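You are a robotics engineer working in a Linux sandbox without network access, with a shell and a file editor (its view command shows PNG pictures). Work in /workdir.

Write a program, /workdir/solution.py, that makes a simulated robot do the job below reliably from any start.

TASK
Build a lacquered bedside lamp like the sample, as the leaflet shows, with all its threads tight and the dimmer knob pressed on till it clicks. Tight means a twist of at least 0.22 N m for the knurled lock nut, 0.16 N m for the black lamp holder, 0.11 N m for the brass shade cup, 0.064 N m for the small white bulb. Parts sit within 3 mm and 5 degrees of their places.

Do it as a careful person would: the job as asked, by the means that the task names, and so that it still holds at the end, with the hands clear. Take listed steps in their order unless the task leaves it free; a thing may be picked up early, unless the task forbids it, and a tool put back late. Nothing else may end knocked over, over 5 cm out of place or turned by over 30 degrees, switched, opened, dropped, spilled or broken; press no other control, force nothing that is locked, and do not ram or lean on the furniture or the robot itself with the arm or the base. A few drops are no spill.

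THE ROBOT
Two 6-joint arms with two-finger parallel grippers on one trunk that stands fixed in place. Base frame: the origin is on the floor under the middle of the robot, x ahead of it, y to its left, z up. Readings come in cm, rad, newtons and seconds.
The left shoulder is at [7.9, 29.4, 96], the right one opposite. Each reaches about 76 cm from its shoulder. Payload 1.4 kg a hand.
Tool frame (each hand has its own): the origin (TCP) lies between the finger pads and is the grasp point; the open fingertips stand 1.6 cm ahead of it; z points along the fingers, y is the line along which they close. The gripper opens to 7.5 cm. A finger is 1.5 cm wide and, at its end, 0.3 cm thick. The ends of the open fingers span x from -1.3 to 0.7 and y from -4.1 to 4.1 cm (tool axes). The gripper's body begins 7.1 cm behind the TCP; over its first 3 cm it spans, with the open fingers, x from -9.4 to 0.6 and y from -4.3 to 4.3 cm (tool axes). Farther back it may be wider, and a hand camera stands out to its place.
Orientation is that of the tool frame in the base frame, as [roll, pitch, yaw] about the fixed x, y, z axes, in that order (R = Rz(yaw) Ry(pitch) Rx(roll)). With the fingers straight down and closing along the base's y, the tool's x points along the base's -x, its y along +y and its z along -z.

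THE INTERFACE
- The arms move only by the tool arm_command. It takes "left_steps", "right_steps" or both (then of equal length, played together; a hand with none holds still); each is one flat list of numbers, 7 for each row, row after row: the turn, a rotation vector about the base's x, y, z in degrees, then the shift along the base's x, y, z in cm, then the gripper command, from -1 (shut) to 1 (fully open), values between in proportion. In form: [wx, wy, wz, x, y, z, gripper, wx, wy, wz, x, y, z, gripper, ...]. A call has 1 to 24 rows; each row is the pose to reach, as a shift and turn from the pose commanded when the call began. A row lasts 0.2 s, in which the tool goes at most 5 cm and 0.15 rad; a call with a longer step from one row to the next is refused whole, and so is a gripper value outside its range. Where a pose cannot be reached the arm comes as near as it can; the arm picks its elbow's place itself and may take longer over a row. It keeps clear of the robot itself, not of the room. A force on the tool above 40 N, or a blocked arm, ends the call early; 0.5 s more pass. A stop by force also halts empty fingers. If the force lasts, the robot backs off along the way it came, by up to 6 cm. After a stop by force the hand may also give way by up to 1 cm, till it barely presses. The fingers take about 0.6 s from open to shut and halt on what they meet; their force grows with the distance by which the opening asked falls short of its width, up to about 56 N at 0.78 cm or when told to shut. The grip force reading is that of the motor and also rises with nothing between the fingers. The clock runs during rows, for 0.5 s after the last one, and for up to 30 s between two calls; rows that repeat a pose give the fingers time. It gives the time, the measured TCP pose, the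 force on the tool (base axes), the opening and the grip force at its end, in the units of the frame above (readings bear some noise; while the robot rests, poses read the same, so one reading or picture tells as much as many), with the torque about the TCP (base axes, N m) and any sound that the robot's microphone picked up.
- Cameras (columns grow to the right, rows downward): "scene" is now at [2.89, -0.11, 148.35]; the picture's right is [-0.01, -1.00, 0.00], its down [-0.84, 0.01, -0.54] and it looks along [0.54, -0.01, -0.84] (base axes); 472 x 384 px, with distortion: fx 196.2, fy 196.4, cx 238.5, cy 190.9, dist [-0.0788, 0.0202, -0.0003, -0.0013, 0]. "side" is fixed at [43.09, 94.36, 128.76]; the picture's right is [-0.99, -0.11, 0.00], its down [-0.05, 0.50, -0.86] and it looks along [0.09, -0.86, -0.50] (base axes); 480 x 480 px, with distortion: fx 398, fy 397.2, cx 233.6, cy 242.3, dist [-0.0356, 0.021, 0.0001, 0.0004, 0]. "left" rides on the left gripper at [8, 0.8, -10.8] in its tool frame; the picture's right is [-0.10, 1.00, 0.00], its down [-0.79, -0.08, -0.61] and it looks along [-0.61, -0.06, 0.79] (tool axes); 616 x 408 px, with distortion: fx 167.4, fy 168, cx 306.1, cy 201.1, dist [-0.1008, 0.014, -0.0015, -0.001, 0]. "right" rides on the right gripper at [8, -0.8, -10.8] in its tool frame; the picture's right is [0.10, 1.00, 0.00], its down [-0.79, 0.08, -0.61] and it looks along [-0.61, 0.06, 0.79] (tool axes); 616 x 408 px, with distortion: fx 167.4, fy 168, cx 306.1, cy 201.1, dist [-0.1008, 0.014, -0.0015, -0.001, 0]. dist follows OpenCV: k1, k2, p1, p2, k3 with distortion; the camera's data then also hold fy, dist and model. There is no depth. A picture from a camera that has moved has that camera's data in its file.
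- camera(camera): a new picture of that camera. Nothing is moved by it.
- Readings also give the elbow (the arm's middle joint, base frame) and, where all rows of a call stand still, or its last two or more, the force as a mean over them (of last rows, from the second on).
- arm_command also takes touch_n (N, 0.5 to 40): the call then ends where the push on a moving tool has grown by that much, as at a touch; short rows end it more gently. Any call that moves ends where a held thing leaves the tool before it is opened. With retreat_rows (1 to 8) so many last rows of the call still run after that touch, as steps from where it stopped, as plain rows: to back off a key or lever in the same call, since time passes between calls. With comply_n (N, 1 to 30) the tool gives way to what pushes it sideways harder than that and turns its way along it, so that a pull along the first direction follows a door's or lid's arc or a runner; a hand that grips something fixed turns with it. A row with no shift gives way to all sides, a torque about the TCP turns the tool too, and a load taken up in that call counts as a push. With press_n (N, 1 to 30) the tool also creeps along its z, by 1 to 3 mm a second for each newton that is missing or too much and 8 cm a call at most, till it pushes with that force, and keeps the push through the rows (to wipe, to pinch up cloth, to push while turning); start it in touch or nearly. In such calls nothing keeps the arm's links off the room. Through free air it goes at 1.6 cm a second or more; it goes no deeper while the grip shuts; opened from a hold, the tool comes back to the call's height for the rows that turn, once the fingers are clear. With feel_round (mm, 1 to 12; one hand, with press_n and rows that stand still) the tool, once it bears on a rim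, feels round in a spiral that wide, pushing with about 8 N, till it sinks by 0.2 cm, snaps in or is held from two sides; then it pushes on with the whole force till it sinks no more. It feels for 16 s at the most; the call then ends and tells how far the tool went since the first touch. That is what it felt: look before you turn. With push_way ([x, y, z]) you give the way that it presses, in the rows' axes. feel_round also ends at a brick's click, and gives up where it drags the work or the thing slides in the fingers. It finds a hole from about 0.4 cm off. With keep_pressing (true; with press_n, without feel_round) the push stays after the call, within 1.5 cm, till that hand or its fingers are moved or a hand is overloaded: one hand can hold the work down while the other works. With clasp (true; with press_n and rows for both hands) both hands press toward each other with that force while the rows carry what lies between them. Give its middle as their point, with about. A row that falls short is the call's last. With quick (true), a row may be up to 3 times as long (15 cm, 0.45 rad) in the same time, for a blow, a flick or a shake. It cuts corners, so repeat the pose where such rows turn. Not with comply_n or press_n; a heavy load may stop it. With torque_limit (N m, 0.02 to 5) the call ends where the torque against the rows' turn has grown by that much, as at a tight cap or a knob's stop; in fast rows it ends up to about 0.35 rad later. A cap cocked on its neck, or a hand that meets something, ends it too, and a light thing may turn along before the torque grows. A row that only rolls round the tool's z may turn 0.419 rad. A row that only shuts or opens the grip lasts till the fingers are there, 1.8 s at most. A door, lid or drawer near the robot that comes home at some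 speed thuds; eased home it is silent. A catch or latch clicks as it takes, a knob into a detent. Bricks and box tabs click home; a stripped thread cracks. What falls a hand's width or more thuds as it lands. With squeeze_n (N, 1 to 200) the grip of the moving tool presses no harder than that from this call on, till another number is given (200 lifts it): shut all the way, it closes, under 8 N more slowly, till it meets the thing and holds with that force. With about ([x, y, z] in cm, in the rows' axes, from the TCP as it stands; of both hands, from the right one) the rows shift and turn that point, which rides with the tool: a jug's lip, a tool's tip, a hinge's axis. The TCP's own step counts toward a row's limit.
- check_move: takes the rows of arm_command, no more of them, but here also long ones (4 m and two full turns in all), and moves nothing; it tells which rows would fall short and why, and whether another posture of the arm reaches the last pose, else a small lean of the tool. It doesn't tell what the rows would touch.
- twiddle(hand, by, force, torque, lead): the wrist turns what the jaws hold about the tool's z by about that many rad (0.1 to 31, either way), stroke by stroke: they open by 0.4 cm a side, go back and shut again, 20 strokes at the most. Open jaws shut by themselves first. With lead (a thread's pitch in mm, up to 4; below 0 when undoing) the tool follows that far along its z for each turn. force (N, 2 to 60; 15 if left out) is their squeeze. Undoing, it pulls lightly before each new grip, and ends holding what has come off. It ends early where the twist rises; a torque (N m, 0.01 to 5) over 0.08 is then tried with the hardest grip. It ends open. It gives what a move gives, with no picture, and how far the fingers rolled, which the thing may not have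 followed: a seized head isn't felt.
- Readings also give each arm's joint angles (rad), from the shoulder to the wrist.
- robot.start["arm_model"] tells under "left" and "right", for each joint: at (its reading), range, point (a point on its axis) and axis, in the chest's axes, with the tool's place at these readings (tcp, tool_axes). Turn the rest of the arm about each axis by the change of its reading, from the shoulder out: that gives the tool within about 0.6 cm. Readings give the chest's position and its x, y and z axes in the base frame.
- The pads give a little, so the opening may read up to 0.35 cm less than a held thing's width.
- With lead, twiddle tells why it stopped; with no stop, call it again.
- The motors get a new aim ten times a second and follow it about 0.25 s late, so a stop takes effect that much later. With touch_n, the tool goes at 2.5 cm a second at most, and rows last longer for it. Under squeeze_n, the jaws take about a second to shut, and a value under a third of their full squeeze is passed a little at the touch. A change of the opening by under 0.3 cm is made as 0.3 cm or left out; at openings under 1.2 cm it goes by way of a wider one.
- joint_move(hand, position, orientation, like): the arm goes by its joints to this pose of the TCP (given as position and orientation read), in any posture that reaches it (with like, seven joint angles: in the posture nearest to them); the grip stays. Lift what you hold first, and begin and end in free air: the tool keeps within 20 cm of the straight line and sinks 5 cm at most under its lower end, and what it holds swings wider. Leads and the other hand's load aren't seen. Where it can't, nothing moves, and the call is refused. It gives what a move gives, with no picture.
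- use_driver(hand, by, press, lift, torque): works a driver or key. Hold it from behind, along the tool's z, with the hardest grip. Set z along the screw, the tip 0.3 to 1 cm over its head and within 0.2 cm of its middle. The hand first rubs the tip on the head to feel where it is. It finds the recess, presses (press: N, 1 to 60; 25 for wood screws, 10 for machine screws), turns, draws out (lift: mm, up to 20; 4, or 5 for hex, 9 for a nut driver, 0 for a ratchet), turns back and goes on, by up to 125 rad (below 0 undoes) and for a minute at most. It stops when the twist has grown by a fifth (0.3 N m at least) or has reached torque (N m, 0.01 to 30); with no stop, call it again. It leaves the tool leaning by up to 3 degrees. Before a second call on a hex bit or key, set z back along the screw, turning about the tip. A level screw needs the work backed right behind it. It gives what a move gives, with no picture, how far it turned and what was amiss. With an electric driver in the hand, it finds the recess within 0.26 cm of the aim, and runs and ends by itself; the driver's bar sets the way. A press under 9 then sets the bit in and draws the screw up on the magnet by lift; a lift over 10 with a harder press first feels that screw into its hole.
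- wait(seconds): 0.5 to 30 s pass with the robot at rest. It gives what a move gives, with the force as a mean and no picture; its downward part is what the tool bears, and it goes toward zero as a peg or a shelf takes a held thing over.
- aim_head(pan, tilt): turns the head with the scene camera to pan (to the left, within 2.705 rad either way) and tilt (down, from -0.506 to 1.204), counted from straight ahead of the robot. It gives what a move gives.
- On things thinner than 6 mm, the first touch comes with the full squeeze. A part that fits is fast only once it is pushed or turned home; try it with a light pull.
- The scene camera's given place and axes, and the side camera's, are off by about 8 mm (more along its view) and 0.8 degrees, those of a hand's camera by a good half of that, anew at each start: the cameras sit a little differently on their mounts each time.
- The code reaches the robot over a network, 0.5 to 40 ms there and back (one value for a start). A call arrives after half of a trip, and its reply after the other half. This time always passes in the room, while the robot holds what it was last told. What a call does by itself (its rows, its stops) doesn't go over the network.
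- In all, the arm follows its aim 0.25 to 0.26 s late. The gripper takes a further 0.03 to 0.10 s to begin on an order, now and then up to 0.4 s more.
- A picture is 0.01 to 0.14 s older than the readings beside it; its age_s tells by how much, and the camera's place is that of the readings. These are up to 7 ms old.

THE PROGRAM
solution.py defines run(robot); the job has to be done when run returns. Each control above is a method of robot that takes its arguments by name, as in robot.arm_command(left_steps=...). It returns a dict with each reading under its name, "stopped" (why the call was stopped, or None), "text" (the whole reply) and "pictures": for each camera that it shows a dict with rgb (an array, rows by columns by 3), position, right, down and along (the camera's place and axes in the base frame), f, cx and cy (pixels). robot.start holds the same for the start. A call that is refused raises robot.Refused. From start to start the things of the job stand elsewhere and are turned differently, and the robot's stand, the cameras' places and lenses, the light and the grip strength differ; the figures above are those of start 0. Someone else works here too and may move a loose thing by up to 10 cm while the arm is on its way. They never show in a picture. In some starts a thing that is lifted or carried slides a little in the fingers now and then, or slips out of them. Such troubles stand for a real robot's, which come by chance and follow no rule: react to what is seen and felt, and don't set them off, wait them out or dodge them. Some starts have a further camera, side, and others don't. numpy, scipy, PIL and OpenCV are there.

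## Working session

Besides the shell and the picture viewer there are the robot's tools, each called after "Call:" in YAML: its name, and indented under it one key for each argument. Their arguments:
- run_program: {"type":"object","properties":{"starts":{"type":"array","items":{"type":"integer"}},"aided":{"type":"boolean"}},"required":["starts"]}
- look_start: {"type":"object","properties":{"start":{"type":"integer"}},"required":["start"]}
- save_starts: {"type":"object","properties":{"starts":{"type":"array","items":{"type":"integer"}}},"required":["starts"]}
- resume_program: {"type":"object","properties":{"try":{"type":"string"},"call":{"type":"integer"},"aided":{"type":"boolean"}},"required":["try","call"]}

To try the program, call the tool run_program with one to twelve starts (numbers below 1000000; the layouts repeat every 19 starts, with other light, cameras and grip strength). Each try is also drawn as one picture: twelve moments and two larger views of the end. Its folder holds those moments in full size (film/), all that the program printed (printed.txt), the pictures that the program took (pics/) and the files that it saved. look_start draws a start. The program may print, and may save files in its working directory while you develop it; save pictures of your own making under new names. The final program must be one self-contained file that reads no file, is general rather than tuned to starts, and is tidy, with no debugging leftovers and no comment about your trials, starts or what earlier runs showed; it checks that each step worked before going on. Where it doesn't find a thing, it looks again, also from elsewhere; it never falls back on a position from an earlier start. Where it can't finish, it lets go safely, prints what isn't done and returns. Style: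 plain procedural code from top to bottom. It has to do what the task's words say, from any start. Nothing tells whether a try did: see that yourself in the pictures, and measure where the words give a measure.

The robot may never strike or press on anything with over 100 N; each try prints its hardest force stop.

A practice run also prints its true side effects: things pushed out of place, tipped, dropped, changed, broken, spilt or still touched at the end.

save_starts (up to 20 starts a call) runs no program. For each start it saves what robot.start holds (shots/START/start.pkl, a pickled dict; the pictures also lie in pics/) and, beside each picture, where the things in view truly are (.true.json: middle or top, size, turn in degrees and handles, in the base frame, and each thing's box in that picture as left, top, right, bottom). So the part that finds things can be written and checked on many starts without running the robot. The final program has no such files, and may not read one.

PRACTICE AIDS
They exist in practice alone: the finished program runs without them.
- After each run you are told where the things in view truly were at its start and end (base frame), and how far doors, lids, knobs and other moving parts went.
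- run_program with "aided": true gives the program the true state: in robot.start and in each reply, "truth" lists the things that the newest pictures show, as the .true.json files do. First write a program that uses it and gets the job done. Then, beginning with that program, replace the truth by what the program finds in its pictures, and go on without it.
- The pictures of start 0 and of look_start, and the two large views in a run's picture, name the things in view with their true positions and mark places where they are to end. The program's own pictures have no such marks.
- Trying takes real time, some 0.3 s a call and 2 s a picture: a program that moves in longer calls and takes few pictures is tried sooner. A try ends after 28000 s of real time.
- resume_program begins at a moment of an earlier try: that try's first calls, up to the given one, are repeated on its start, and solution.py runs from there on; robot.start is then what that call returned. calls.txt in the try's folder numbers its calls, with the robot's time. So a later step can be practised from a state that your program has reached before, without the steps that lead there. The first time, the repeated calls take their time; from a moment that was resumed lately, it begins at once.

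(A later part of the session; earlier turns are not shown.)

```bash
cd /workdir; cat src/50_pick.py
```

```text
# ---------------------------------------------------------------- looking

# Places of the left hand from which the table is looked over: x, y, z, tilt and heading.
VIEWS = [(36, 40, 97, 5, 5), (46, 36, 97, 20, -15), (46, 20, 98, 40, 15), (42, 9, 97, 20, -10), (33, 14, 97, 0, -45),
         (46, 28, 99, 45, -40), (22, 42, 99, 10, -15)]
# By how much a thing may have moved unseen: on the table, between the fingers, and as it was let go on the lamp.
SHIFT, SLIDE, TOPPLE = [1.0, 1.0, 0, 0, 0, 0], [0.4, 0, 0.4, 0, 0.15, 0], [0.3, 0.3, 0.3, 0.1, 0.1, 0]


def whim(size):
    """Nothing at the first try; later something by chance, so that a step is not tried twice in just the same way."""
    return np.multiply(size, STATE["chance"].uniform(-1, 1, np.shape(size))) * (STATE["retries"] > 0)


def photograph(camera):
    return develop(STATE["robot"].camera(camera=camera)["pictures"][camera], camera)


def look(cameras, suspects=(), spans=(4, 2.5, 1.5)):
    """Takes pictures and fits the belief to them. The suspects are things that may have moved, each with by how much."""
    forget_wobbles()
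    pictures = [photograph(camera) for camera in cameras]
    before = dict(BELIEF)
    adjust(pictures, spans)
    for thing, sigma in suspects:
        pose = follow_up(pictures, thing, sigma)
        if pose is not None:
            BELIEF.update(before)
            put(thing, pose, 0.3 * np.array(sigma), thing["on"])
            before = dict(BELIEF)
            adjust(pictures, spans)
    keep_pictures(pictures)  #D
    return pictures


def is_clear(hand, goal, room):
    return goal is not None and clearance(hand, goal, hand_points(hand, 7.5), obstacles()) > room


def survey():
    """Looks over the whole table with all cameras."""
    for hand in HANDS:
        park(hand)
    forget_wobbles()
    pictures = [photograph("scene")]
    for hand in HANDS:
        STATE["busy"], ARM[hand]["grip"] = hand, 1.0
        for view in VIEWS:
            goal = posture_for(hand, side_pose(hand, *(view + whim([3, 3, 0, 5, 10]))))
            if is_clear(hand, goal, 2.5):
                travel(hand, goal)
                pictures.append(photograph(hand))
        park(hand)
    (second_sight if STATE["calibrated"] else first_sight)(pictures)
    keep_pictures(pictures[:1], pictures)  #D


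def watch(hand, point):
    """Brings a hand to where its camera sees both a point on the lamp and the lamp's base, as near as there is room for it."""
    point = np.r_[point[:2], np.clip(point[2], TABLE + 8, TABLE + 25)]
    for back, swing in ((10, 15), (12, 15), (14, 25), (14, 0), (18, 35), (18, 0), (24, 45)):
        heading = shoulder_bearing(hand, point) - swing * side_of(hand)
        goal = posture_for(hand, hand_pose(point - back * level_way(heading) + 1.5 * UP, 40, heading))
        if is_clear(hand, goal, 1.0) and arms_gap(hand, goal) > 1.5:
            log("    watch", back, swing, arms_gap(hand, goal), level=2)  #D
            if np.abs(goal - ARM[hand]["motor"]).max() > 0.08:
                ARM[hand]["grip"] = 1.0
                travel(hand, goal)
                relax(hand)
            return


# ---------------------------------------------------------------- choosing a grip

# For each kind: the width between the fingers, and the height over its foot of its waist, where the fingers take it.
GRIPS = {"cone": (5.6, 0.35), "disc": (4.7, 0.42), "red bead": (4.0, 0.9), "green bead": (4.0, 0.9), "blue bead": (4.0, 0.9),
         "spacer": (2.5, 0.4), "vase": (5.3, 1.2), "neck": (3.6, 0.4), "nut": (2.9, 0.43), "holder": (3.0, 0.8),
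         "cup": (5.6, 0.8), "bulb": (2.65, 3.3), "shade": (4.9, 3.9), "crown": (5.5, 1.0), "knob": (1.9, 0.95)}
# The least and the best tilt of the tool for putting a thing on.
LEANS = {**dict.fromkeys(GRIPS, (20, 42)), "cone": (20, 50), "bulb": (47, 75), "shade": (24, 52), "crown": (24, 48), "knob": (45, 50)}


def waist_of(thing):
    return apply(room_pose(thing)[0], GRIPS[thing["kind"]][1] * UP)


def grip_pose(thing, tilt, heading):
    """The tool frame in which the fingertips reach a little past a thing's waist, but the hand keeps above what it rests on.

    Only the farthest things are taken with the camera close to the table; there the fingertips just reach the waist."""
    waist, lowest = waist_of(thing), points_of(thing, room_pose(thing)[0])[:, 2].min()
    floor = TABLE if lowest < TABLE + 0.4 else lowest + 0.15 * (thing["on"] == "table")
    corner, middle = (0.7 if tilt > 0 else -0.5), 0.1 + 0.6 * np.tanh(tilt / 20)
    height = max(waist[2] - 0.6, floor + 0.13) + (corner - middle) * np.sin(np.radians(tilt))
    ahead = np.interp(tilt, [-30, 0, 45, 65], [-0.1, 0, 0.1, 0.45]) * level_way(heading)
    tool = hand_pose([*(waist + ahead)[:2], height], tilt, heading) @ frame([-middle, 0, -1.6])
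    return frame(max(0, 0.22 - body_height(tool)) * UP - 0.3 * is_flat(tool) * level_way(heading)) @ tool


def is_flat(tool):
    """Whether a hand leans so far that its camera is close to the table."""
    return apply(tool, BODY[2])[:, 2].min() < TABLE + 0.8


def body_height(tool):
    return apply(tool, np.vstack(BODY))[:, 2].min() - TABLE


def drawn_up(tool, height):
    """A frame that is higher, and a little drawn back to spare the arm's reach."""
    return frame(height * (UP - 0.25 * tool[:3, 2] * [1, 1, 0])) @ tool


def hover_pose(thing, tool):
    return drawn_up(tool, points_of(thing, room_pose(thing)[0])[:, 2].max() - waist_of(thing)[2] + 3)


def held_frame(thing, tool):
    """A thing's frame in the tool's, once the jaws have shut on it and brought it square between them."""
    held, waist = np.linalg.inv(tool) @ room_pose(thing)[0], GRIPS[thing["kind"]][1] * UP
    middle, axis = apply(held, waist) * [1, 0, 1], held[:3, 2] * [1, 0, 1]
    axis /= np.linalg.norm(axis)
    held = frame(middle, np.c_[np.cross([0, 1, 0], axis), [0, 1, 0], axis]) @ frame(-waist)
    return upside_down(thing["kind"], held) if thing["kind"] in EITHER_WAY_UP and axis.sum() > 0 else held


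def lean_of(held):
    """The tilt of the tool at which a thing, held in that frame of the tool's, is upright."""
    return np.degrees(np.arctan2(-held[0, 2], -held[2, 2]))


def upright_pose(held, foot, heading):
    """The tool frame that holds a thing upright with its foot there."""
    rotation = hand_pose([0, 0, 0], lean_of(held), heading)[:3, :3]
    rotation = turn(np.cross(rotation @ held[:3, 2], UP)) @ rotation
    return frame(foot - rotation @ held[:3, 3], rotation)


def lamp_top():
    """The height of all that is built so far."""
    return max([ROD_TOP] + [pose_of(thing)[2, 3] + height_of(thing["kind"]) for thing in THINGS if thing["on"] == "base"])


def approach_pose(hand, thing, held):
    """The tool frame in which a held thing is upright a little over where it goes on."""
    if thing["kind"] == "knob":
        inward = heading_of(on_lamp(0) - pin_top())
        return upright_pose(held, pin_top() + 1.5 * UP, np.clip(shoulder_bearing(hand, pin_top()), inward - 30, inward + 30))
    return upright_pose(held, on_lamp(lamp_top() + 2), shoulder_bearing(hand, on_lamp(0)))


def pin_top():
    return apply(room_pose(first("pin"))[0], height_of("pin") * UP)


def grip_options(thing):
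    """The ways in which a hand may take a thing: a first cost, the lean that it gives, and hand, tilt, heading and opening.

    Ways cost more that are like those already tried in vain."""
    kind, waist, axis, options = thing["kind"], waist_of(thing), room_pose(thing)[0][:3, 2], []
    tried = [grip for place, *grip in thing["tried"] if np.linalg.norm(place - waist) < 2]
    for hand in HANDS:
        bearing = shoulder_bearing(hand, waist)
        bias = 0.3 * (hand != STATE["busy"]) + max(0, -bearing * side_of(hand) - 50) / 10 + whim(0.5)
        swings = np.arange(-96, 97, 12) if abs(axis[2]) > 0.9 else np.arange(-180, 180, 12)
        for heading in [*(bearing + swings), heading_of(axis), heading_of(-axis)]:
            skew, pitch = abs(axis @ level_way(heading + 90)), np.degrees(np.arctan2(axis @ level_way(heading), axis[2]))
            cost = bias + abs(wrapped(heading - bearing)) / 40 + 4 * skew + 8 * skew ** 2 + whim(0.4)
            width = GRIPS[kind][0] + 4 * skew ** 2
            for tilt in [*range(-42, 42, 4), *range(42, 56, 2), *range(56, 61)] if skew < 0.2 or kind == "bulb" else ():
                lean = (tilt + pitch + 45) % 180 - 45 if kind in EITHER_WAY_UP else wrapped(tilt + pitch)
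                again = sum(1.5 / (1 + ((tilt - old_tilt) / 12) ** 2 + (wrapped(heading - old_heading) / 25) ** 2)
                            for old_hand, old_tilt, old_heading in tried if old_hand == hand)
                options += [(cost + again + extra, lean, (hand, tilt, heading, min(width + slack, 7.5)))
                            for extra, slack in ((0, 1.8), (0.8, 1.0))]
    return options


def strain(q):
    """What it costs that an arm is nearly stretched out in this posture; endless if there is none."""
    return np.inf if q is None else 5 * max(0, 0.8 - q[2])


def grip_cost(thing, cylinders, hand, tilt, heading, opening):
    """What it costs that an arm is stretched or close to other things in this grip; endless where it cannot be."""
    tool = grip_pose(thing, tilt, heading)
    deep_enough = apply(tool, FINGER)[:, 2].min() < waist_of(thing)[2] - 0.1
    low = posture_for(hand, tool) if deep_enough and within_reach(hand, tool) else None
    if low is None:
        return np.inf
    points, hover = hand_points(hand, opening), hover_pose(thing, tool)
    gap = min(body_height(tool), clearance(hand, low, points, cylinders, 0), body_gap(hand, hover, points) + 0.5)
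    if gap < -0.1 - 0.05 * STATE["retries"]:
        return np.inf
    return 4 * max(0, 1.2 - gap) + 30 * max(0, 0.3 - gap) + strain(reach(hand, hover, low))


def cheapest(options, further_cost, limit):
    """The option that costs least, though under the limit, once its further cost is added; or None."""
    best = None
    for cost, option in sorted(options, key=lambda each: each[0]):
        if cost >= limit:
            break
        cost += further_cost(*option)
        if cost < limit:
            limit, best = cost, option
    STATE["cost"] = limit  #D
    return best


def plan_grip(thing):
    """The grip with which a thing can best be put on straight away, or None."""
    (least, best), cylinders = LEANS[thing["kind"]], obstacles([thing["name"]])

    def further_cost(hand, tilt, heading, opening):
        cost = grip_cost(thing, cylinders, hand, tilt, heading, opening)
        if cost < np.inf:
            tool = approach_pose(hand, thing, held_frame(thing, grip_pose(thing, tilt, heading)))
            turned = turn_about(on_lamp(0), -np.radians(FLAT) * UP) @ tool if thing["kind"] in THREADS else tool
            cost += max(strain(posture_for(hand, tool)), strain(posture_for(hand, turned)))
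            cost += abs(wrapped(heading_of(tool[:3, 1]) - 90 - shoulder_bearing(hand, tool[:3, 3]))) / 15
        return cost

    return cheapest([(cost + abs(lean - best) / 10, grip) for cost, lean, grip in grip_options(thing) if least < lean < 96],
                    further_cost, 5)


def free_spots(thing, hand):
    """Places on the table with room around them and handy for that hand, the best first."""
    cylinders, shoulder = obstacles([thing["name"]]), apply(ARM[hand]["chest"], ARM[hand]["point"][0])
    spots = np.array([[x, y, TABLE] for x in range(36, 55, 3) for y in range(-42, 43, 3)])
    gaps = np.array([room_around(spot, cylinders) for spot in spots])
    costs = np.abs(np.linalg.norm((spots - shoulder)[:, :2], axis=1) - 39) / 4 - np.minimum(gaps, 9) + whim(np.ones(len(spots)))
    return [spots[k] for k in np.argsort(costs) if gaps[k] > radius_of(thing["kind"]) + 2][:8]


def setting_pose(thing, held, spot, tilt, heading):
    """The tool frame in which a held thing is over a spot and it or the hand all but touches the table."""
    tool = hand_pose(spot, tilt, heading)
    lowest = min(points_of(thing, tool @ held)[:, 2].min(), apply(tool, FINGER)[:, 2].min())
    shift = (spot - apply(tool @ held, GRIPS[thing["kind"]][1] * UP)) * [1, 1, 0]
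    return frame(shift + max(TABLE + 0.1 - lowest, 0.7 - body_height(tool)) * UP) @ tool


def resting_tilt(thing, lean):
    """The tilt of the tool at which a thing held with this lean would rest on the table: upright, or on its side for the bulb."""
    return lean - 90 * np.sign(lean) * (thing["kind"] == "bulb")


def plan_setting(thing, hand, held):
    """The tool frame in which a hand can best set a held thing down, so that it is handy next time; or None."""
    lean, cylinders, options = lean_of(held), obstacles([thing["name"]]), []
    level, points, spots = resting_tilt(thing, lean), hand_points(hand, GRIPS[thing["kind"]][0] + 1.4), free_spots(thing, hand)
    for tilt in {np.clip(level, -64, 80), *range(-64, 81, 8)}:
        drop = points_of(thing, setting_pose(thing, held, TABLE * UP, tilt, 0) @ held)[:, 2].min() - TABLE
        for rank, spot in enumerate(spots):
            for swing in range(-120, 121, 30):
                awkward = abs(wrapped(swing + 180 * (lean < 0))) / 30 if thing["kind"] == "bulb" else abs(swing) / 60
                options.append((abs(level - tilt) / 8 + drop + awkward + rank / 8, (spot, tilt, shoulder_bearing(hand, spot) + swing)))

    def further_cost(*setting):
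        tool = setting_pose(thing, held, *setting)
        low = posture_for(hand, tool) if within_reach(hand, tool) else None
        return strain(reach(hand, drawn_up(tool, 4), low)) if low is not None and clearance(hand, low, points, cylinders, 0) > 1 else np.inf

    setting = cheapest(options, further_cost, 20)
    log("  setting", thing["name"], hand, "lean", lean, setting, STATE["cost"])  #D
    return setting and setting_pose(thing, held, *setting)


def plan_shift(thing, leave_out=()):
    """The grip with which a thing can best be taken and set down elsewhere, or None."""
    cylinders, options = obstacles([thing["name"], *leave_out]), []
    for cost, lean, grip in grip_options(thing):
        level = resting_tilt(thing, lean)
        handy = abs(level) / 20 + 2 * (lean < 0) if thing["kind"] == "bulb" else abs(level - np.clip(level, -40, 52)) / 4
        options.append((cost + handy + abs(grip[1] - 20) / 100, grip))
    return cheapest(options, lambda *grip: grip_cost(thing, cylinders, *grip), 40)


# ---------------------------------------------------------------- picking up and setting down

def come_down(hand, goal):
    """Brings the tool from just above into a frame, along the shoulder's arc.

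    A flat hand gets the last bit of reach from the elbow: the wrist would put its camera on the table."""
    arm = ARM[hand]
    tool, axes, points = chain(hand, arm["motor"])
    arc = np.cross(axes[1], tool[:3, 3] - points[1])
    above = frame(0.7 * arc / arc[2]) @ goal
    for _ in range(4 * is_flat(goal)):
        target = reach(hand, above, arm["motor"])
        if target is not None:
            send(hand, [arm["command"] + 0.7 * (target - arm["motor"])] * 3)
        log("    down", (above - tool_now(hand))[:3, 3], target is not None and (target - arm["motor"]) * 1000, arm["motor"][2], level=2)  #D
    settle(hand, np.zeros(3), above[:3, 3], 0.2, 0.3)
    settle(hand, np.zeros(3), goal[:3, 3], 0.17, 0.15)


def check_bulb(hand, bulb):
    """Finds the lying bulb afresh from close by, unless the view is too flat for it to stand out from the table."""
    pose, near = pose_of(bulb), waist_of(bulb)
    lose(bulb)
    picture, = look([hand], spans=(7, 4, 2.5, 1.5))
    sight = picture["pose"][:3, 3] - near
    if sight[2] > 0.62 * np.linalg.norm(sight):
        pose, picture["known"] = find_bulb([picture], near), known_outlines(picture)
        if pose is None:
            raise Trouble("the bulb is not where it was")
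        pose = fit_outline([picture], "bulb", pose, np.diag([1, 1, 0, 0, 0, 0.3]), (5, 4, 3, 2, 1.5))[1]
    log("  bulb", STATE["bulb score"], near, (apply(pose, 3.6 * UP), heading_of(pose[:3, 2])), sight)  #D
    put(bulb, pose, [0] * 6)


def check_place(hand, thing):
    """Looks at a thing from close by, to see that it is still there and just where."""
    loosen(thing["name"], [0.1, 0.1, 0, 0, 0, 0])
    picture, = look([hand], [(thing, SHIFT)], (7, 4, 2.5, 1.5))
    pose = room_pose(thing)[0]
    fit = fit_outline([picture], thing["kind"], pose, np.zeros((6, 6)), (1.5,))[0]
    hidden = covered(outlines(picture, thing["kind"], pose)[0][1], [line for _, line in picture["known"]], 2.0).mean()
    log("  hover", picture["match"].get(thing["name"]), fit, hidden, value(thing["name"])[:2], shows_colour([picture], thing["kind"], pose))  #D
    if hidden < 0.6 and fit < 0.15:
        lose(thing)
        raise Trouble(f"the {thing['kind']} is not where it was")


def grips(hand, thing):
    """Whether the shut fingers have the thing between them. The lying bulb may also be taken by its ends."""
    spare = 3.5 if thing["kind"] == "bulb" and thing["on"] != "base" else 0.5
    return -0.4 < ARM[hand]["width"] - GRIPS[thing["kind"]][0] < spare


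def take_hold(hand, thing, squeeze):
    set_jaws(hand, 0, squeeze_n=squeeze)
    if not grips(hand, thing):
        log("  width", ARM[hand]["width"], level=0)  #D
        lose(thing)
        raise Trouble(f"the fingers did not shut on the {thing['kind']}")


def lift(hand, thing):
    """Lifts the held thing straight up, off the table or clear of the lamp."""
    pose, tool = room_pose(thing)[0], tool_now(hand)
    glide(hand, raised(tool, max(on_lamp(lamp_top() + 1.5)[2] - pose[2, 3], 0.5)) if off_axis(pose) < 2 else drawn_up(tool, 4))


def pick(thing, hand, tilt, heading, opening):
    """Takes a thing and lifts it. Tells whether it did; not if the thing is found to lie otherwise than thought."""
    pose = room_pose(thing)[0]
    STATE["busy"], ARM[hand]["grip"] = hand, grip_for(opening)
    log("  pick", thing["name"], hand, tilt, heading - shoulder_bearing(hand, pose[:3, 3]), opening, STATE["cost"], pose[:3, 3], pose[:3, 2])  #D
    thing["tried"].append((waist_of(thing), hand, tilt, heading))
    travel(hand, posture_for(hand, hover_pose(thing, grip_pose(thing, tilt, heading))))
    (check_bulb if (thing["kind"], thing["on"]) == ("bulb", "table") else check_place)(hand, thing)
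    change = np.linalg.inv(pose) @ room_pose(thing)[0]
    turned, shifted = np.linalg.norm(change[:2, 2]), np.linalg.norm(waist_of(thing) - thing["tried"][-1][0])
    if abs(pose[2, 2]) < 0.5:
        heading += wrapped(heading_of(room_pose(thing)[0][:3, 2]) - heading_of(pose[:3, 2]))
    if change[2, 2] < 0.93 or shifted > 2:
        return False
    if (turned > 0.1 or shifted > 0.5) and grip_cost(thing, obstacles([thing["name"]]), hand, tilt, heading, opening) == np.inf:
        return False
    glide(hand, drawn_up(grip_pose(thing, tilt, heading), 0.7))
    look([hand], [(thing, SHIFT)] * (thing["kind"] != "bulb"))
    log("  low", DEV["last"]["match"].get(thing["name"]), value(thing["name"])[:2])  #D
    come_down(hand, grip_pose(thing, tilt, heading))
    take_hold(hand, thing, 25 if thing["kind"] in ("bulb", "shade") else 40)
    sigma = [0.1, 0.05, 0.1, 0.005, 0.01, 0.005] if abs(pose[2, 2]) > 0.99 else [0.2, 0.15, 0.2, 0.04, 0.03, 0.04]
    put(thing, held_frame(thing, tool_now(hand)), sigma, hand)
    log("  gripped", ARM[hand]["width"], STATE["reply"][hand + "_gripper_force"], pose_of(thing)[:3, 3], pose_of(thing)[:3, 2])  #D
    lift(hand, thing)
    look([hand])
    log("  lifted", DEV["last"]["match"].get(thing["name"]), ARM[hand]["width"], value(thing["name"]))  #D
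    return True


def set_down(hand, thing):
    """Sets a held thing down on a free spot of the table. One that is let go aslant has to be looked for again."""
    tool = plan_setting(thing, hand, pose_of(thing))
    if tool is None:
        raise Trouble(f"there is no place to set the {thing['kind']} down")
    travel(hand, posture_for(hand, drawn_up(tool, 4)))
    glide(hand, raised(tool, 0.7))
    come_down(hand, tool)
    pose, waist = room_pose(thing)[0], waist_of(thing)
    set_jaws(hand, ARM[hand]["width"] + 1.4)
    if thing["kind"] == "bulb":
        put(thing, lying_bulb(waist, np.radians(heading_of(-pose[:3, 2]))), [0] * 6)
    elif pose[2, 2] > 0.95 and pose[2, 3] < TABLE + 1.5:
        put(thing, frame([*pose[:2, 3], TABLE]), [0.2, 0.2, 0, 0, 0, 0])
    else:
        lose(thing)
    glide(hand, drawn_up(tool_now(hand), 4))


def in_the_way(thing):
    """The neighbour that keeps the hands from a thing, and the grip with which it can be shifted."""
    loose = [each for each in placed_things() if each["level"] and each["on"] == "table" and each is not thing]
    for neighbour in sorted(loose, key=lambda each: np.linalg.norm(waist_of(each) - waist_of(thing)))[:4]:
        grip = plan_shift(thing, [neighbour["name"]]) and plan_shift(neighbour)
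        if grip:
            return neighbour, grip
    raise Trouble(f"no hand can take the {thing['kind']}")


def fetch(thing):
    """Gets a thing into a hand that can put it on, by way of a handier place on the table if need be. Gives that hand."""
    for _ in range(7):
        if thing["anchor"] is None:
            raise Trouble(f"the {thing['kind']} is not to be seen")
        direct = plan_grip(thing)
        grip = direct or plan_shift(thing)
        taken, grip = (thing, grip) if grip else in_the_way(thing)
        if pick(taken, *grip):
            askew = taken["kind"] == "bulb" and ARM[grip[0]]["width"] > GRIPS["bulb"][0] + 0.15
            if direct and not askew:
                return grip[0]
            set_down(grip[0], taken)
            if taken["anchor"] is None:
                survey()
    raise Trouble(f"no hand gets a good hold of the {thing['kind']}")
```

```bash
cd /workdir; cat src/60_build.py
```

```text
# ---------------------------------------------------------------- putting on

# For the parts that do not just slip over the rod: the height of the rim that they go over or into, and how deep they are then in.
RIMS = {"nut": (ROD_TOP, 0.35), "holder": (ROD_TOP, 0.25), "cup": (HOLDER_TOP, 0.35), "bulb": (HOLDER_TOP, 0.35),
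        "shade": (21.4, 0.4), "crown": (28.2, 0.4), "knob": (3.15, 0.2)}
# For the threaded parts: their turns and pitch, and the twist that makes them tight.
THREADS = {"nut": (6, 0.15, 0.22), "holder": (3, 0.15, 0.16), "cup": (3, 0.2, 0.11), "bulb": (3, 0.267, 0.064)}


def rim_of(thing):
    """The middle of the rim that a thing goes over or into."""
    if thing["kind"] == "knob":
        return pin_top()
    if thing["kind"] == "crown":
        return apply(room_pose(first("shade"))[0], (RIMS["crown"][0] - first("shade")["level"]) * UP)
    return on_lamp(RIMS.get(thing["kind"], [ROD_TOP])[0])


def seat_of(thing):
    """The frame on the lamp's base in which a thing rests; a threaded one as far down as it has been turned."""
    turns, pitch = THREADS.get(thing["kind"], (0, 0))[:2]
    place = pose_of(first("pin"))[:2, 3] if thing["kind"] == "knob" else (0, 0)
    return frame([*place, thing["level"] + pitch * max(0, turns - thing.get("turned", 0) / 360)])


def put_on_lamp(thing):
    sigma = [0.08, 0.08, 0.1, 0.02, 0.02, 0] if thing["kind"] in ("shade", "crown") else [0.04, 0.04, 0.1, 0, 0, 0]
    put(thing, seat_of(thing), sigma, "base")


def is_seated(thing):
    if thing["on"] != "base":
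        return False
    error = np.linalg.inv(seat_of(thing)) @ pose_of(thing)
    return np.linalg.norm(error[:3, 3]) < 0.7 and error[2, 2] > np.cos(0.12)


def carry_over(hand, thing):
    """Carries the held thing to a little over where it goes on."""
    thing.update({"carried": True, "turned": 0, "firm turn": 0})
    above = approach_pose(hand, thing, pose_of(thing))
    if thing["kind"] == "knob":
        travel(hand, posture_for(hand, above @ frame([0, 0, -4])))
        glide(hand, above)
    else:
        travel(hand, posture_for(hand, above))


def line_up(hand, thing, offset):
    """Brings the held thing upright to just above its rim, by the pictures of both hands."""
    base = first("base")
    for _ in range(5):
        pose, goal = room_pose(thing)[0], rim_of(thing) + 0.7 * UP
        if np.linalg.norm(goal - pose[:3, 3]) > 0.9 or pose[2, 2] < np.cos(0.035):
            glide(hand, upright_pose(pose_of(thing), goal, hand_heading(hand)))
        watch(other(hand), rim_of(thing))
        relax(hand)
        loosen(thing["name"], [0.05, 0.03, 0.05, 0, 0.003, 0])
        loosen(base["name"], [0.03, 0.03, 0, 0, 0, 0])
        pictures = look(HANDS, [(thing, SLIDE), (base, SHIFT)])
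        pose, goal = room_pose(thing)[0], rim_of(thing) + 0.7 * UP + offset
        miss = np.linalg.norm((goal - pose[:3, 3])[:2])
        log("  over", *[p["match"].get(t["name"]) for p in pictures for t in (thing, base)], value(thing["name"]), on_lamp(0)[:2], miss, pose[:2, 2])  #D
        log("   absent", [shows_colour([p], thing["kind"], room_pose(base)[0] @ seat_of(thing)) for p in pictures], level=2)  #D
        if fit_of(pictures, base) < 0.3:
            raise Trouble("the lamp is not where it was")
        if pose[2, 2] < 0:
            raise Trouble(f"the {thing['kind']} is upside down")
        if pose[2, 2] > np.cos(0.045) and settle(hand, pose_of(thing)[:3, 3], goal, 0.05, 0.35) and miss < 0.4:
            return


def comes_away(hand):
    """Pulls lightly upward, and tells whether the hand has risen. A thing that has taken its thread holds it back."""
    height = tool_now(hand)[2, 3]
    sink(hand, -1.7)
    log("  pulled", tool_now(hand)[2, 3] - height)  #D
    if tool_now(hand)[2, 3] - height > 0.65:
        return True
    relax(hand)
    return False


def set_over(hand, thing):
    """Lines the held thing up and lowers it till its foot is well under the rim; tries round about if it is held up."""
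    depth = RIMS.get(thing["kind"], (ROD_TOP, 0.33))[1]
    for attempt in range(9):
        line_up(hand, thing, 0.09 * np.sqrt(attempt) * level_way(137.5 * attempt))
        sink(hand, (room_pose(thing)[0][:3, 3] - rim_of(thing))[2] + depth + 0.5)
        for help_in in ("wiggle", "push", "wiggle", "push", None):
            sunk = rim_of(thing) - room_pose(thing)[0][:3, 3]
            log("  sunk", sunk, (ARM[hand]["command"] - ARM[hand]["motor"])[1] * 1000, probe(thing))  #D
            if sunk[2] > depth * (1 - 0.05 * attempt) and np.hypot(*sunk[:2]) < 0.6:
                return
            if help_in == "wiggle":
                wiggle(hand)
            elif help_in == "push" and sunk[2] > 0.1:
                sink(hand, 0.8)
        if not comes_away(hand) and thing["kind"] in THREADS:
            return
    raise Trouble(f"the {thing['kind']} does not go into its place")


def lower(hand, thing, height):
    """Takes the held thing down to a height on the lamp, if it is still above that, and sets it upright again."""
    foot = room_pose(thing)[0][:3, 3]
    foot[2] = min(foot[2], on_lamp(height)[2])
    glide(hand, upright_pose(pose_of(thing), foot, hand_heading(hand)), 0.35)


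def bring_to_rest(hand, thing):
    """Lowers the held thing, with next to no force, till it rests on its seat."""
    height = seat_of(thing)[2, 3]
    if room_pose(thing)[0][2, 3] > on_lamp(height + 0.5)[2]:
        lower(hand, thing, height + 0.35)
    for _ in range(3):
        sink(hand, np.clip(room_pose(thing)[0][2, 3] - on_lamp(height - 0.4)[2], 0.3, 1.0))
        log("  rest", on_lamp(height) - room_pose(thing)[0][:3, 3], room_pose(thing)[0][:2, 2], (ARM[hand]["command"] - ARM[hand]["motor"])[1] * 1000, probe(thing))  #D
        if room_pose(thing)[0][2, 3] < on_lamp(height + 0.12)[2]:
            return


def set_on(thing):
    """Sets a part into the rim under it, or slips it down the rod as far as the hand can go."""
    hand = fetch(thing)
    carry_over(hand, thing)
    set_over(hand, thing)
    if thing["kind"] in RIMS:
        bring_to_rest(hand, thing)
    else:
        tool = tool_now(hand)
        lower(hand, thing, max(thing["level"] + 0.15, ROD_TOP + 1.5 - 7.1 / max(-tool[2, 2], 0.6), ROD_TOP + 8.5 - body_height(tool)))
    set_jaws(hand, GRIPS[thing["kind"]][0] + 1.4)
    put_on_lamp(thing)
    back_off(hand)


def check_seated(thing):
    """Looks whether a part that has been let go on the lamp is there, and the shade or the crown whether it stands straight."""
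    watch(other(STATE["busy"]), rim_of(thing))
    loosen(first("base")["name"], [0.05, 0.05, 0, 0, 0, 0])
    pictures = look(HANDS, [(thing, TOPPLE)] * (thing["kind"] in RIMS))
    shares = [shows_colour([picture], thing["kind"], room_pose(thing)[0]) for picture in pictures]
    log("  placed", thing["name"], [p["match"].get(thing["name"]) for p in pictures], shares, value(thing["name"]), on_lamp(0)[:2], true(thing["kind"].split()[-1]) if DEV.get("probe") else "")  #D
    if max(shares) < 0.3:
        lose(thing)
        raise Trouble(f"the {thing['kind']} is not to be seen on the lamp")
    if not is_seated(thing):
        raise Trouble(f"the {thing['kind']} sits crooked")


# ---------------------------------------------------------------- threads

# Parts are turned by swinging the hand round the lamp, up to 54 degrees either way. It takes hold on their flats, 36 degrees apart.
SWING, FLAT = 54, 36
# For tightening: the squeeze, the weight that keeps the whole lamp from turning along, the twist to spare, and the longest firm turn.
# The nut gets most to spare, as part of its twist goes into rubbing on the stack under it.
TIGHTENING = {"nut": (60, 10, 0.25, 66), "holder": (45, 0, 0.12, 15), "cup": (22, 0, 0.12, 15), "bulb": (22, 0, 0.12, 15)}


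def ramp(angle, pace):
    """The angles, row by row, of a turn that starts and ends gently."""
    count = int(abs(angle) / pace) + 3
    speeds = np.minimum(np.minimum(np.arange(1, count + 1) / 2, np.arange(count, 0, -1) / 3), 1)
    return angle * np.cumsum(speeds) / speeds.sum()


def turning_pose(hand, thing, angle):
    """The tool frame for turning a thing on the lamp, at an angle from the shoulder's bearing."""
    return grip_pose(thing, 68, shoulder_bearing(hand, on_lamp(0)) + angle)


def stand_by(hand):
    """Brings a hand to where it sees the lamp's base and is out of the way of the other one's strokes."""
    for angle, tilt in ((75, 15), (68, 25), (60, 35), (50, 35)):
        heading = -angle * side_of(hand)
        goal = posture_for(hand, hand_pose(on_lamp(21) - 24 * level_way(heading), tilt, heading))
        if is_clear(hand, goal, 1.0):
            break
    travel(hand, goal)
    relax(hand)
    look([hand])


def follow_lamp(hand):
    """Looks with a hand that stands by whether the lamp has shifted."""
    loosen(first("base")["name"], [0.1, 0.1, 0, 0, 0, 0])
    look([hand], [(first("base"), SHIFT)])


def swing_open(hand, thing, angles):
    """Takes the open hand round a thing on the lamp through those angles."""
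    ARM[hand]["grip"] = grip_for(GRIPS[thing["kind"]][0] + 2)
    trace(hand, [frame(STATE["miss"]) @ turning_pose(hand, thing, angle) for angle in angles])


def swing_back(hand, thing, angle):
    """Swings the open hand to where a stroke begins, and learns by how much it misses that place."""
    now = hand_heading(hand) - shoulder_bearing(hand, on_lamp(0))
    swing_open(hand, thing, now + ramp(angle - now, 7.8))
    STATE["miss"] = np.clip(STATE["miss"] + 0.6 * (turning_pose(hand, thing, angle) - tool_now(hand))[:3, 3], -0.4, 0.4)
    follow_lamp(other(hand))
    log("    lamp", DEV["last"]["match"].get(first("base")["name"]), on_lamp(0)[:2], STATE["miss"], level=2)  #D


def turn_by(hand, start, angles, weight=0):
    """Turns the shut hand clockwise from a frame, about the lamp's axis, which then lies just between the jaws."""
    axis = apply(start, apply(np.linalg.inv(start), on_lamp(0) + (start[2, 3] - TABLE) * UP) * [1, 0, 1])
    trace(hand, [turn_about(axis, -np.radians(angle) * UP) @ start for angle in angles], weight)


def note_turn(thing, angle):
    thing["turned"] += angle
    thing["anchor"] = seat_of(thing)


def twist_on_lamp(hand):
    """The torque about the lamp's axis that the arm's motors give, joint friction included."""
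    reply = STATE["reply"]
    return reply[hand + "_wrist_torque"][2] + np.cross(tool_now(hand)[:3, 3] - on_lamp(0), reply[hand + "_force"])[2] / 100


def try_pull(hand, thing, held):
    """Pulls lightly at a thing on the lamp. If it has not taken its thread, it comes away and is then held in that frame."""
    if comes_away(hand):
        put(thing, held, [0.1, 0.05, 0.1, 0.005, 0.02, 0.005], hand)
        lift(hand, thing)
    log("  after pull", probe(thing))  #D


def start_thread(hand, thing):
    """Sets the held thing on its thread and gives it a first turn."""
    carry_over(hand, thing)
    set_over(hand, thing)
    bring_to_rest(hand, thing)
    stand_by(other(hand))
    held = pose_of(thing)
    put_on_lamp(thing)
    note_turn(thing, FLAT)
    turn_by(hand, raised(tool_now(hand), -0.5), ramp(FLAT, 3))
    try_pull(hand, thing, held)


def take_again(thing):
    """Takes hold of a threaded thing that is on the lamp already and pulls at it. Gives the hand."""
    hand = min(HANDS, key=lambda each: abs(shoulder_bearing(each, on_lamp(0))) + whim(15))
    STATE["busy"], ARM[hand]["grip"] = hand, grip_for(GRIPS[thing["kind"]][0] + 2)
    stand_by(other(hand))
    travel(hand, posture_for(hand, turning_pose(hand, thing, 0) @ frame([0, 0, -6])))
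    follow_lamp(hand)
    glide(hand, turning_pose(hand, thing, 0))
    settle(hand, np.zeros(3), turning_pose(hand, thing, 0)[:3, 3], 0.2, 0.15)
    take_hold(hand, thing, 25)
    try_pull(hand, thing, held_frame(thing, tool_now(hand)))
    return hand


def run_down(hand, thing):
    """Screws a thing down in long strokes, with a light grip, to a little short of its seat."""
    readings = []
    while (left := 360 * THREADS[thing["kind"]][0] - FLAT - thing["turned"]) > 10:
        begin = SWING - (SWING + thing["turned"]) % FLAT
        angle = min(left, begin + SWING)
        swing_back(hand, thing, begin)
        take_hold(hand, thing, 12)
        note_turn(thing, angle)
        turn_by(hand, tool_now(hand), ramp(angle, 7.8))
        readings.append(twist_on_lamp(hand))
        log("   stroke", STATE["reply"]["t"], thing["turned"], on_lamp(0)[:2], ARM[hand]["width"], readings[-1], np.array(STATE["reply"][hand + "_force"]), probe(thing))  #D
        if readings[-1] > np.median(readings) + 0.15:
            return


def free_twist(hand, thing):
    """The twist that the arm's own friction takes as it turns by two flats, as a polynomial of the angle turned."""
    angles, readings = np.arange(8, 2 * FLAT + 1, 8), []
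    swing_back(hand, thing, FLAT)
    for angle in angles:
        swing_open(hand, thing, [FLAT - angle + 4, FLAT - angle])
        readings.append(twist_on_lamp(hand))
    log("   free", np.array(readings))  #D
    return np.polyfit(angles, readings, 2)


def bear_down(hand, weight):
    """Presses down on what the hand grips."""
    if weight:
        send(hand, ARM[hand]["motor"] + np.outer([0.25, 0.5, 0.75, 1, 1], pushing(hand, -weight * UP)))


def tighten(hand, thing):
    """Turns a thing on in small steps till the twist is amply enough, or has been enough over a long turn."""
    need, (squeeze, weight, spare, longest) = THREADS[thing["kind"]][2], TIGHTENING[thing["kind"]]
    friction = free_twist(hand, thing)
    for _ in range(10):
        swing_back(hand, thing, FLAT)
        take_hold(hand, thing, squeeze)
        before = tool_now(hand)  #D
        bear_down(hand, weight)
        start, angle, readings, tight = tool_now(hand), 0, [0], False
        log("   bears", (start - before)[:3, 3], STATE["reply"][hand + "_force"], ARM[hand]["width"], STATE["reply"][hand + "_gripper_force"])  #D
        forces = []  #D
        while angle < 2 * FLAT and not tight:
            step = 3 if readings[-1] > 0.05 or thing["firm turn"] or angle % 6 else 6
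            turn_by(hand, start, [angle + step / 2, angle + step], weight)
            note_turn(thing, step)
            angle += step
            readings.append(twist_on_lamp(hand) - np.polyval(friction, angle))
            forces.append(STATE["reply"][hand + "_force"])  #D
            thing["firm turn"] += step * (min(readings[-2:]) > need + 0.06)
            tight = min(readings[-2:]) > need + spare or thing["firm turn"] > longest
        log("   forces", np.mean(forces, 0), np.std(forces, 0), (tool_now(hand) - before)[:3, 3], ARM[hand]["width"])  #D
        relax(hand)
        log("   tight" if tight else "   window", thing["name"], thing["turned"], angle, thing["firm turn"], np.array(readings[1:]), probe(thing), base_turn(), level=1 - tight)  #D
        if tight:
            return
    raise Trouble(f"the {thing['kind']} does not get tight")


def screw_on(thing):
    hand = take_again(thing) if thing["on"] == "base" else fetch(thing)
    for _ in range(4):
        if thing["on"] == hand:
            start_thread(hand, thing)
    if thing["on"] == hand:
        raise Trouble(f"the {thing['kind']} does not take its thread")
    STATE["miss"] = np.zeros(3)
    set_jaws(hand, GRIPS[thing["kind"]][0] + 2)
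    glide(hand, turning_pose(hand, thing, hand_heading(hand) - shoulder_bearing(hand, on_lamp(0))))
    run_down(hand, thing)
    tighten(hand, thing)
    note_turn(thing, 360)
    set_jaws(hand, GRIPS[thing["kind"]][0] + 2)
    back_off(hand)
    follow_lamp(other(hand))


# ---------------------------------------------------------------- the knob

def look_for_pin():
    """Finds the knob's pin on the base from several sides."""
    pictures, front = [], on_lamp(2.5, np.array([-4.7, 0, 0]))
    THINGS[:] = [thing for thing in THINGS if thing["kind"] != "pin"]
    forget_wobbles()
    for hand in HANDS:
        STATE["busy"], ARM[hand]["grip"] = hand, 1.0
        for back, rise, tilt, swing in np.array([(7, 7, 35, 0), (7, 3, 42, 15)]) + whim([1, 1, 3, 15]):
            heading = shoulder_bearing(hand, front) + swing * side_of(hand)
            goal = posture_for(hand, hand_pose(front - back * level_way(heading) + rise * UP, tilt, heading))
            if is_clear(hand, goal, 1.0):
                travel(hand, goal)
                pictures.append(photograph(hand))
    adjust(pictures)
    pose = find_pin(pictures)
    keep_pictures(pictures[-1:], pictures)  #D
    if pose is None:
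        raise Trouble("the knob's pin is not to be seen")
    THINGS.append(dict(name="pin", kind="pin", level=0))
    put(first("pin"), pose, [0.07, 0.07, 0.03, 0, 0, 0], "base")


def has_clicked():
    return "snap" in STATE["heard"] or "click" in STATE["heard"]


def press_home(hand):
    """Presses down with the fingertips, harder and harder, till something clicks."""
    start, per_newton = ARM[hand]["motor"], pushing(hand, 0.12 * level_way(hand_heading(hand)) - UP, [0.5, 0, 1.3])
    with contextlib.suppress(Trouble):
        for force in range(4, 35, 3):
            send(hand, [start + share * per_newton for share in (force - 1.5, force, force)])
            log("   press", force, STATE["reply"][hand + "_force"], apply(tool_now(hand), [0.7, 0, 1.6]) - pin_top(), ARM[hand]["width"], STATE["heard"])  #D
            if has_clicked():
                break
        send(hand, [start + share * per_newton for share in np.linspace(force, 0, 5)])


def fit_knob(knob):
    """Sets the knob on its pin and presses it home."""
    if first("pin") is None or knob["anchor"] is None or off_axis(room_pose(knob)[0]) > 7:
        look_for_pin()
    hand = fetch(knob)
    carry_over(hand, knob)
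    STATE["heard"] = ""
    set_over(hand, knob)
    bring_to_rest(hand, knob)
    put_on_lamp(knob)
    for _ in range(3):
        take_hold(hand, knob, 55)
        press_home(hand)
        set_jaws(hand, GRIPS["knob"][0] + 1.4)
        if has_clicked():
            back_off(hand)
            return
        glide(hand, raised(grip_pose(knob, 50, hand_heading(hand)), 0.3))
    lose(knob)
    raise Trouble("the knob does not click")


# ---------------------------------------------------------------- the job

def free_hand(hand):
    """Sets down what a hand holds, or else opens it and takes it a little away."""
    thing = held_thing(hand)
    if thing:
        set_jaws(hand, 0)
        if not grips(hand, thing):
            lose(thing)
        elif thing["kind"] in THREADS and off_axis(room_pose(thing)[0]) < 2 and not comes_away(hand):
            put_on_lamp(thing)
        else:
            lift(hand, thing)
            set_down(hand, thing)
            return
    set_jaws(hand, max(ARM[hand]["width"] + 2, 4))
    with contextlib.suppress(Trouble):
        if off_axis(tool_now(hand)) < 7:
            back_off(hand)
        else:
            glide(hand, drawn_up(tool_now(hand), 4))


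def recover(thing):
    """Frees the working hand and looks where everything is. A part that was lost on its way may have slid into its place."""
    with contextlib.suppress(Trouble):
        park(other(STATE["busy"]))
    free_hand(STATE["busy"])
    survey()
    if thing.get("carried") and thing["on"] == "table" and (thing["anchor"] is None or off_axis(pose_of(thing)) < 1):
        put_on_lamp(thing)


def find_everything():
    """Looks over the table till all things are found, three times at most."""
    for retries in range(3):
        STATE["retries"] = retries
        reset_belief()
        survey()
        log("missing", [thing["kind"] for thing in THINGS if thing["anchor"] is None], level=0)  #D
        if all(thing["anchor"] is not None for thing in THINGS):
            return
    if first("base")["anchor"] is None:
        raise Trouble("the lamp's base is not to be seen")


def build_in(thing):
    """Puts a part on the lamp and checks it; tries again where something goes wrong."""
    for retries in range(8):
        STATE["retries"] = retries
        try:
            if retries:
                recover(thing)
            if thing["kind"] in THREADS:
                screw_on(thing)
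            elif thing["kind"] == "knob":
                fit_knob(thing)
            else:
                if not is_seated(thing):
                    set_on(thing)
                check_seated(thing)
            return
        except Trouble as trouble:
            print(f"Trouble with the {thing['kind']}: {trouble}")
            log("TROUBLE", thing["name"], STATE["reply"]["t"], trouble, level=2)  #D
    raise Trouble(f"the {thing['kind']} could not be put on")


def run(robot):
    set_up_arms(robot)
    done = 0
    try:
        find_everything()
        for thing in THINGS[:len(PARTS)]:
            build_in(thing)
            checkpoint(thing["name"])  #D
            done += 1
        print("The lamp is built.")
    except Trouble as trouble:
        print(f"Stopped: {trouble}. Not done: {', '.join(kind for kind, _ in PARTS[done:])}.")
        with contextlib.suppress(Trouble):
            free_hand(STATE["busy"])
    for hand in HANDS:
        with contextlib.suppress(Trouble):
            park(hand)
```

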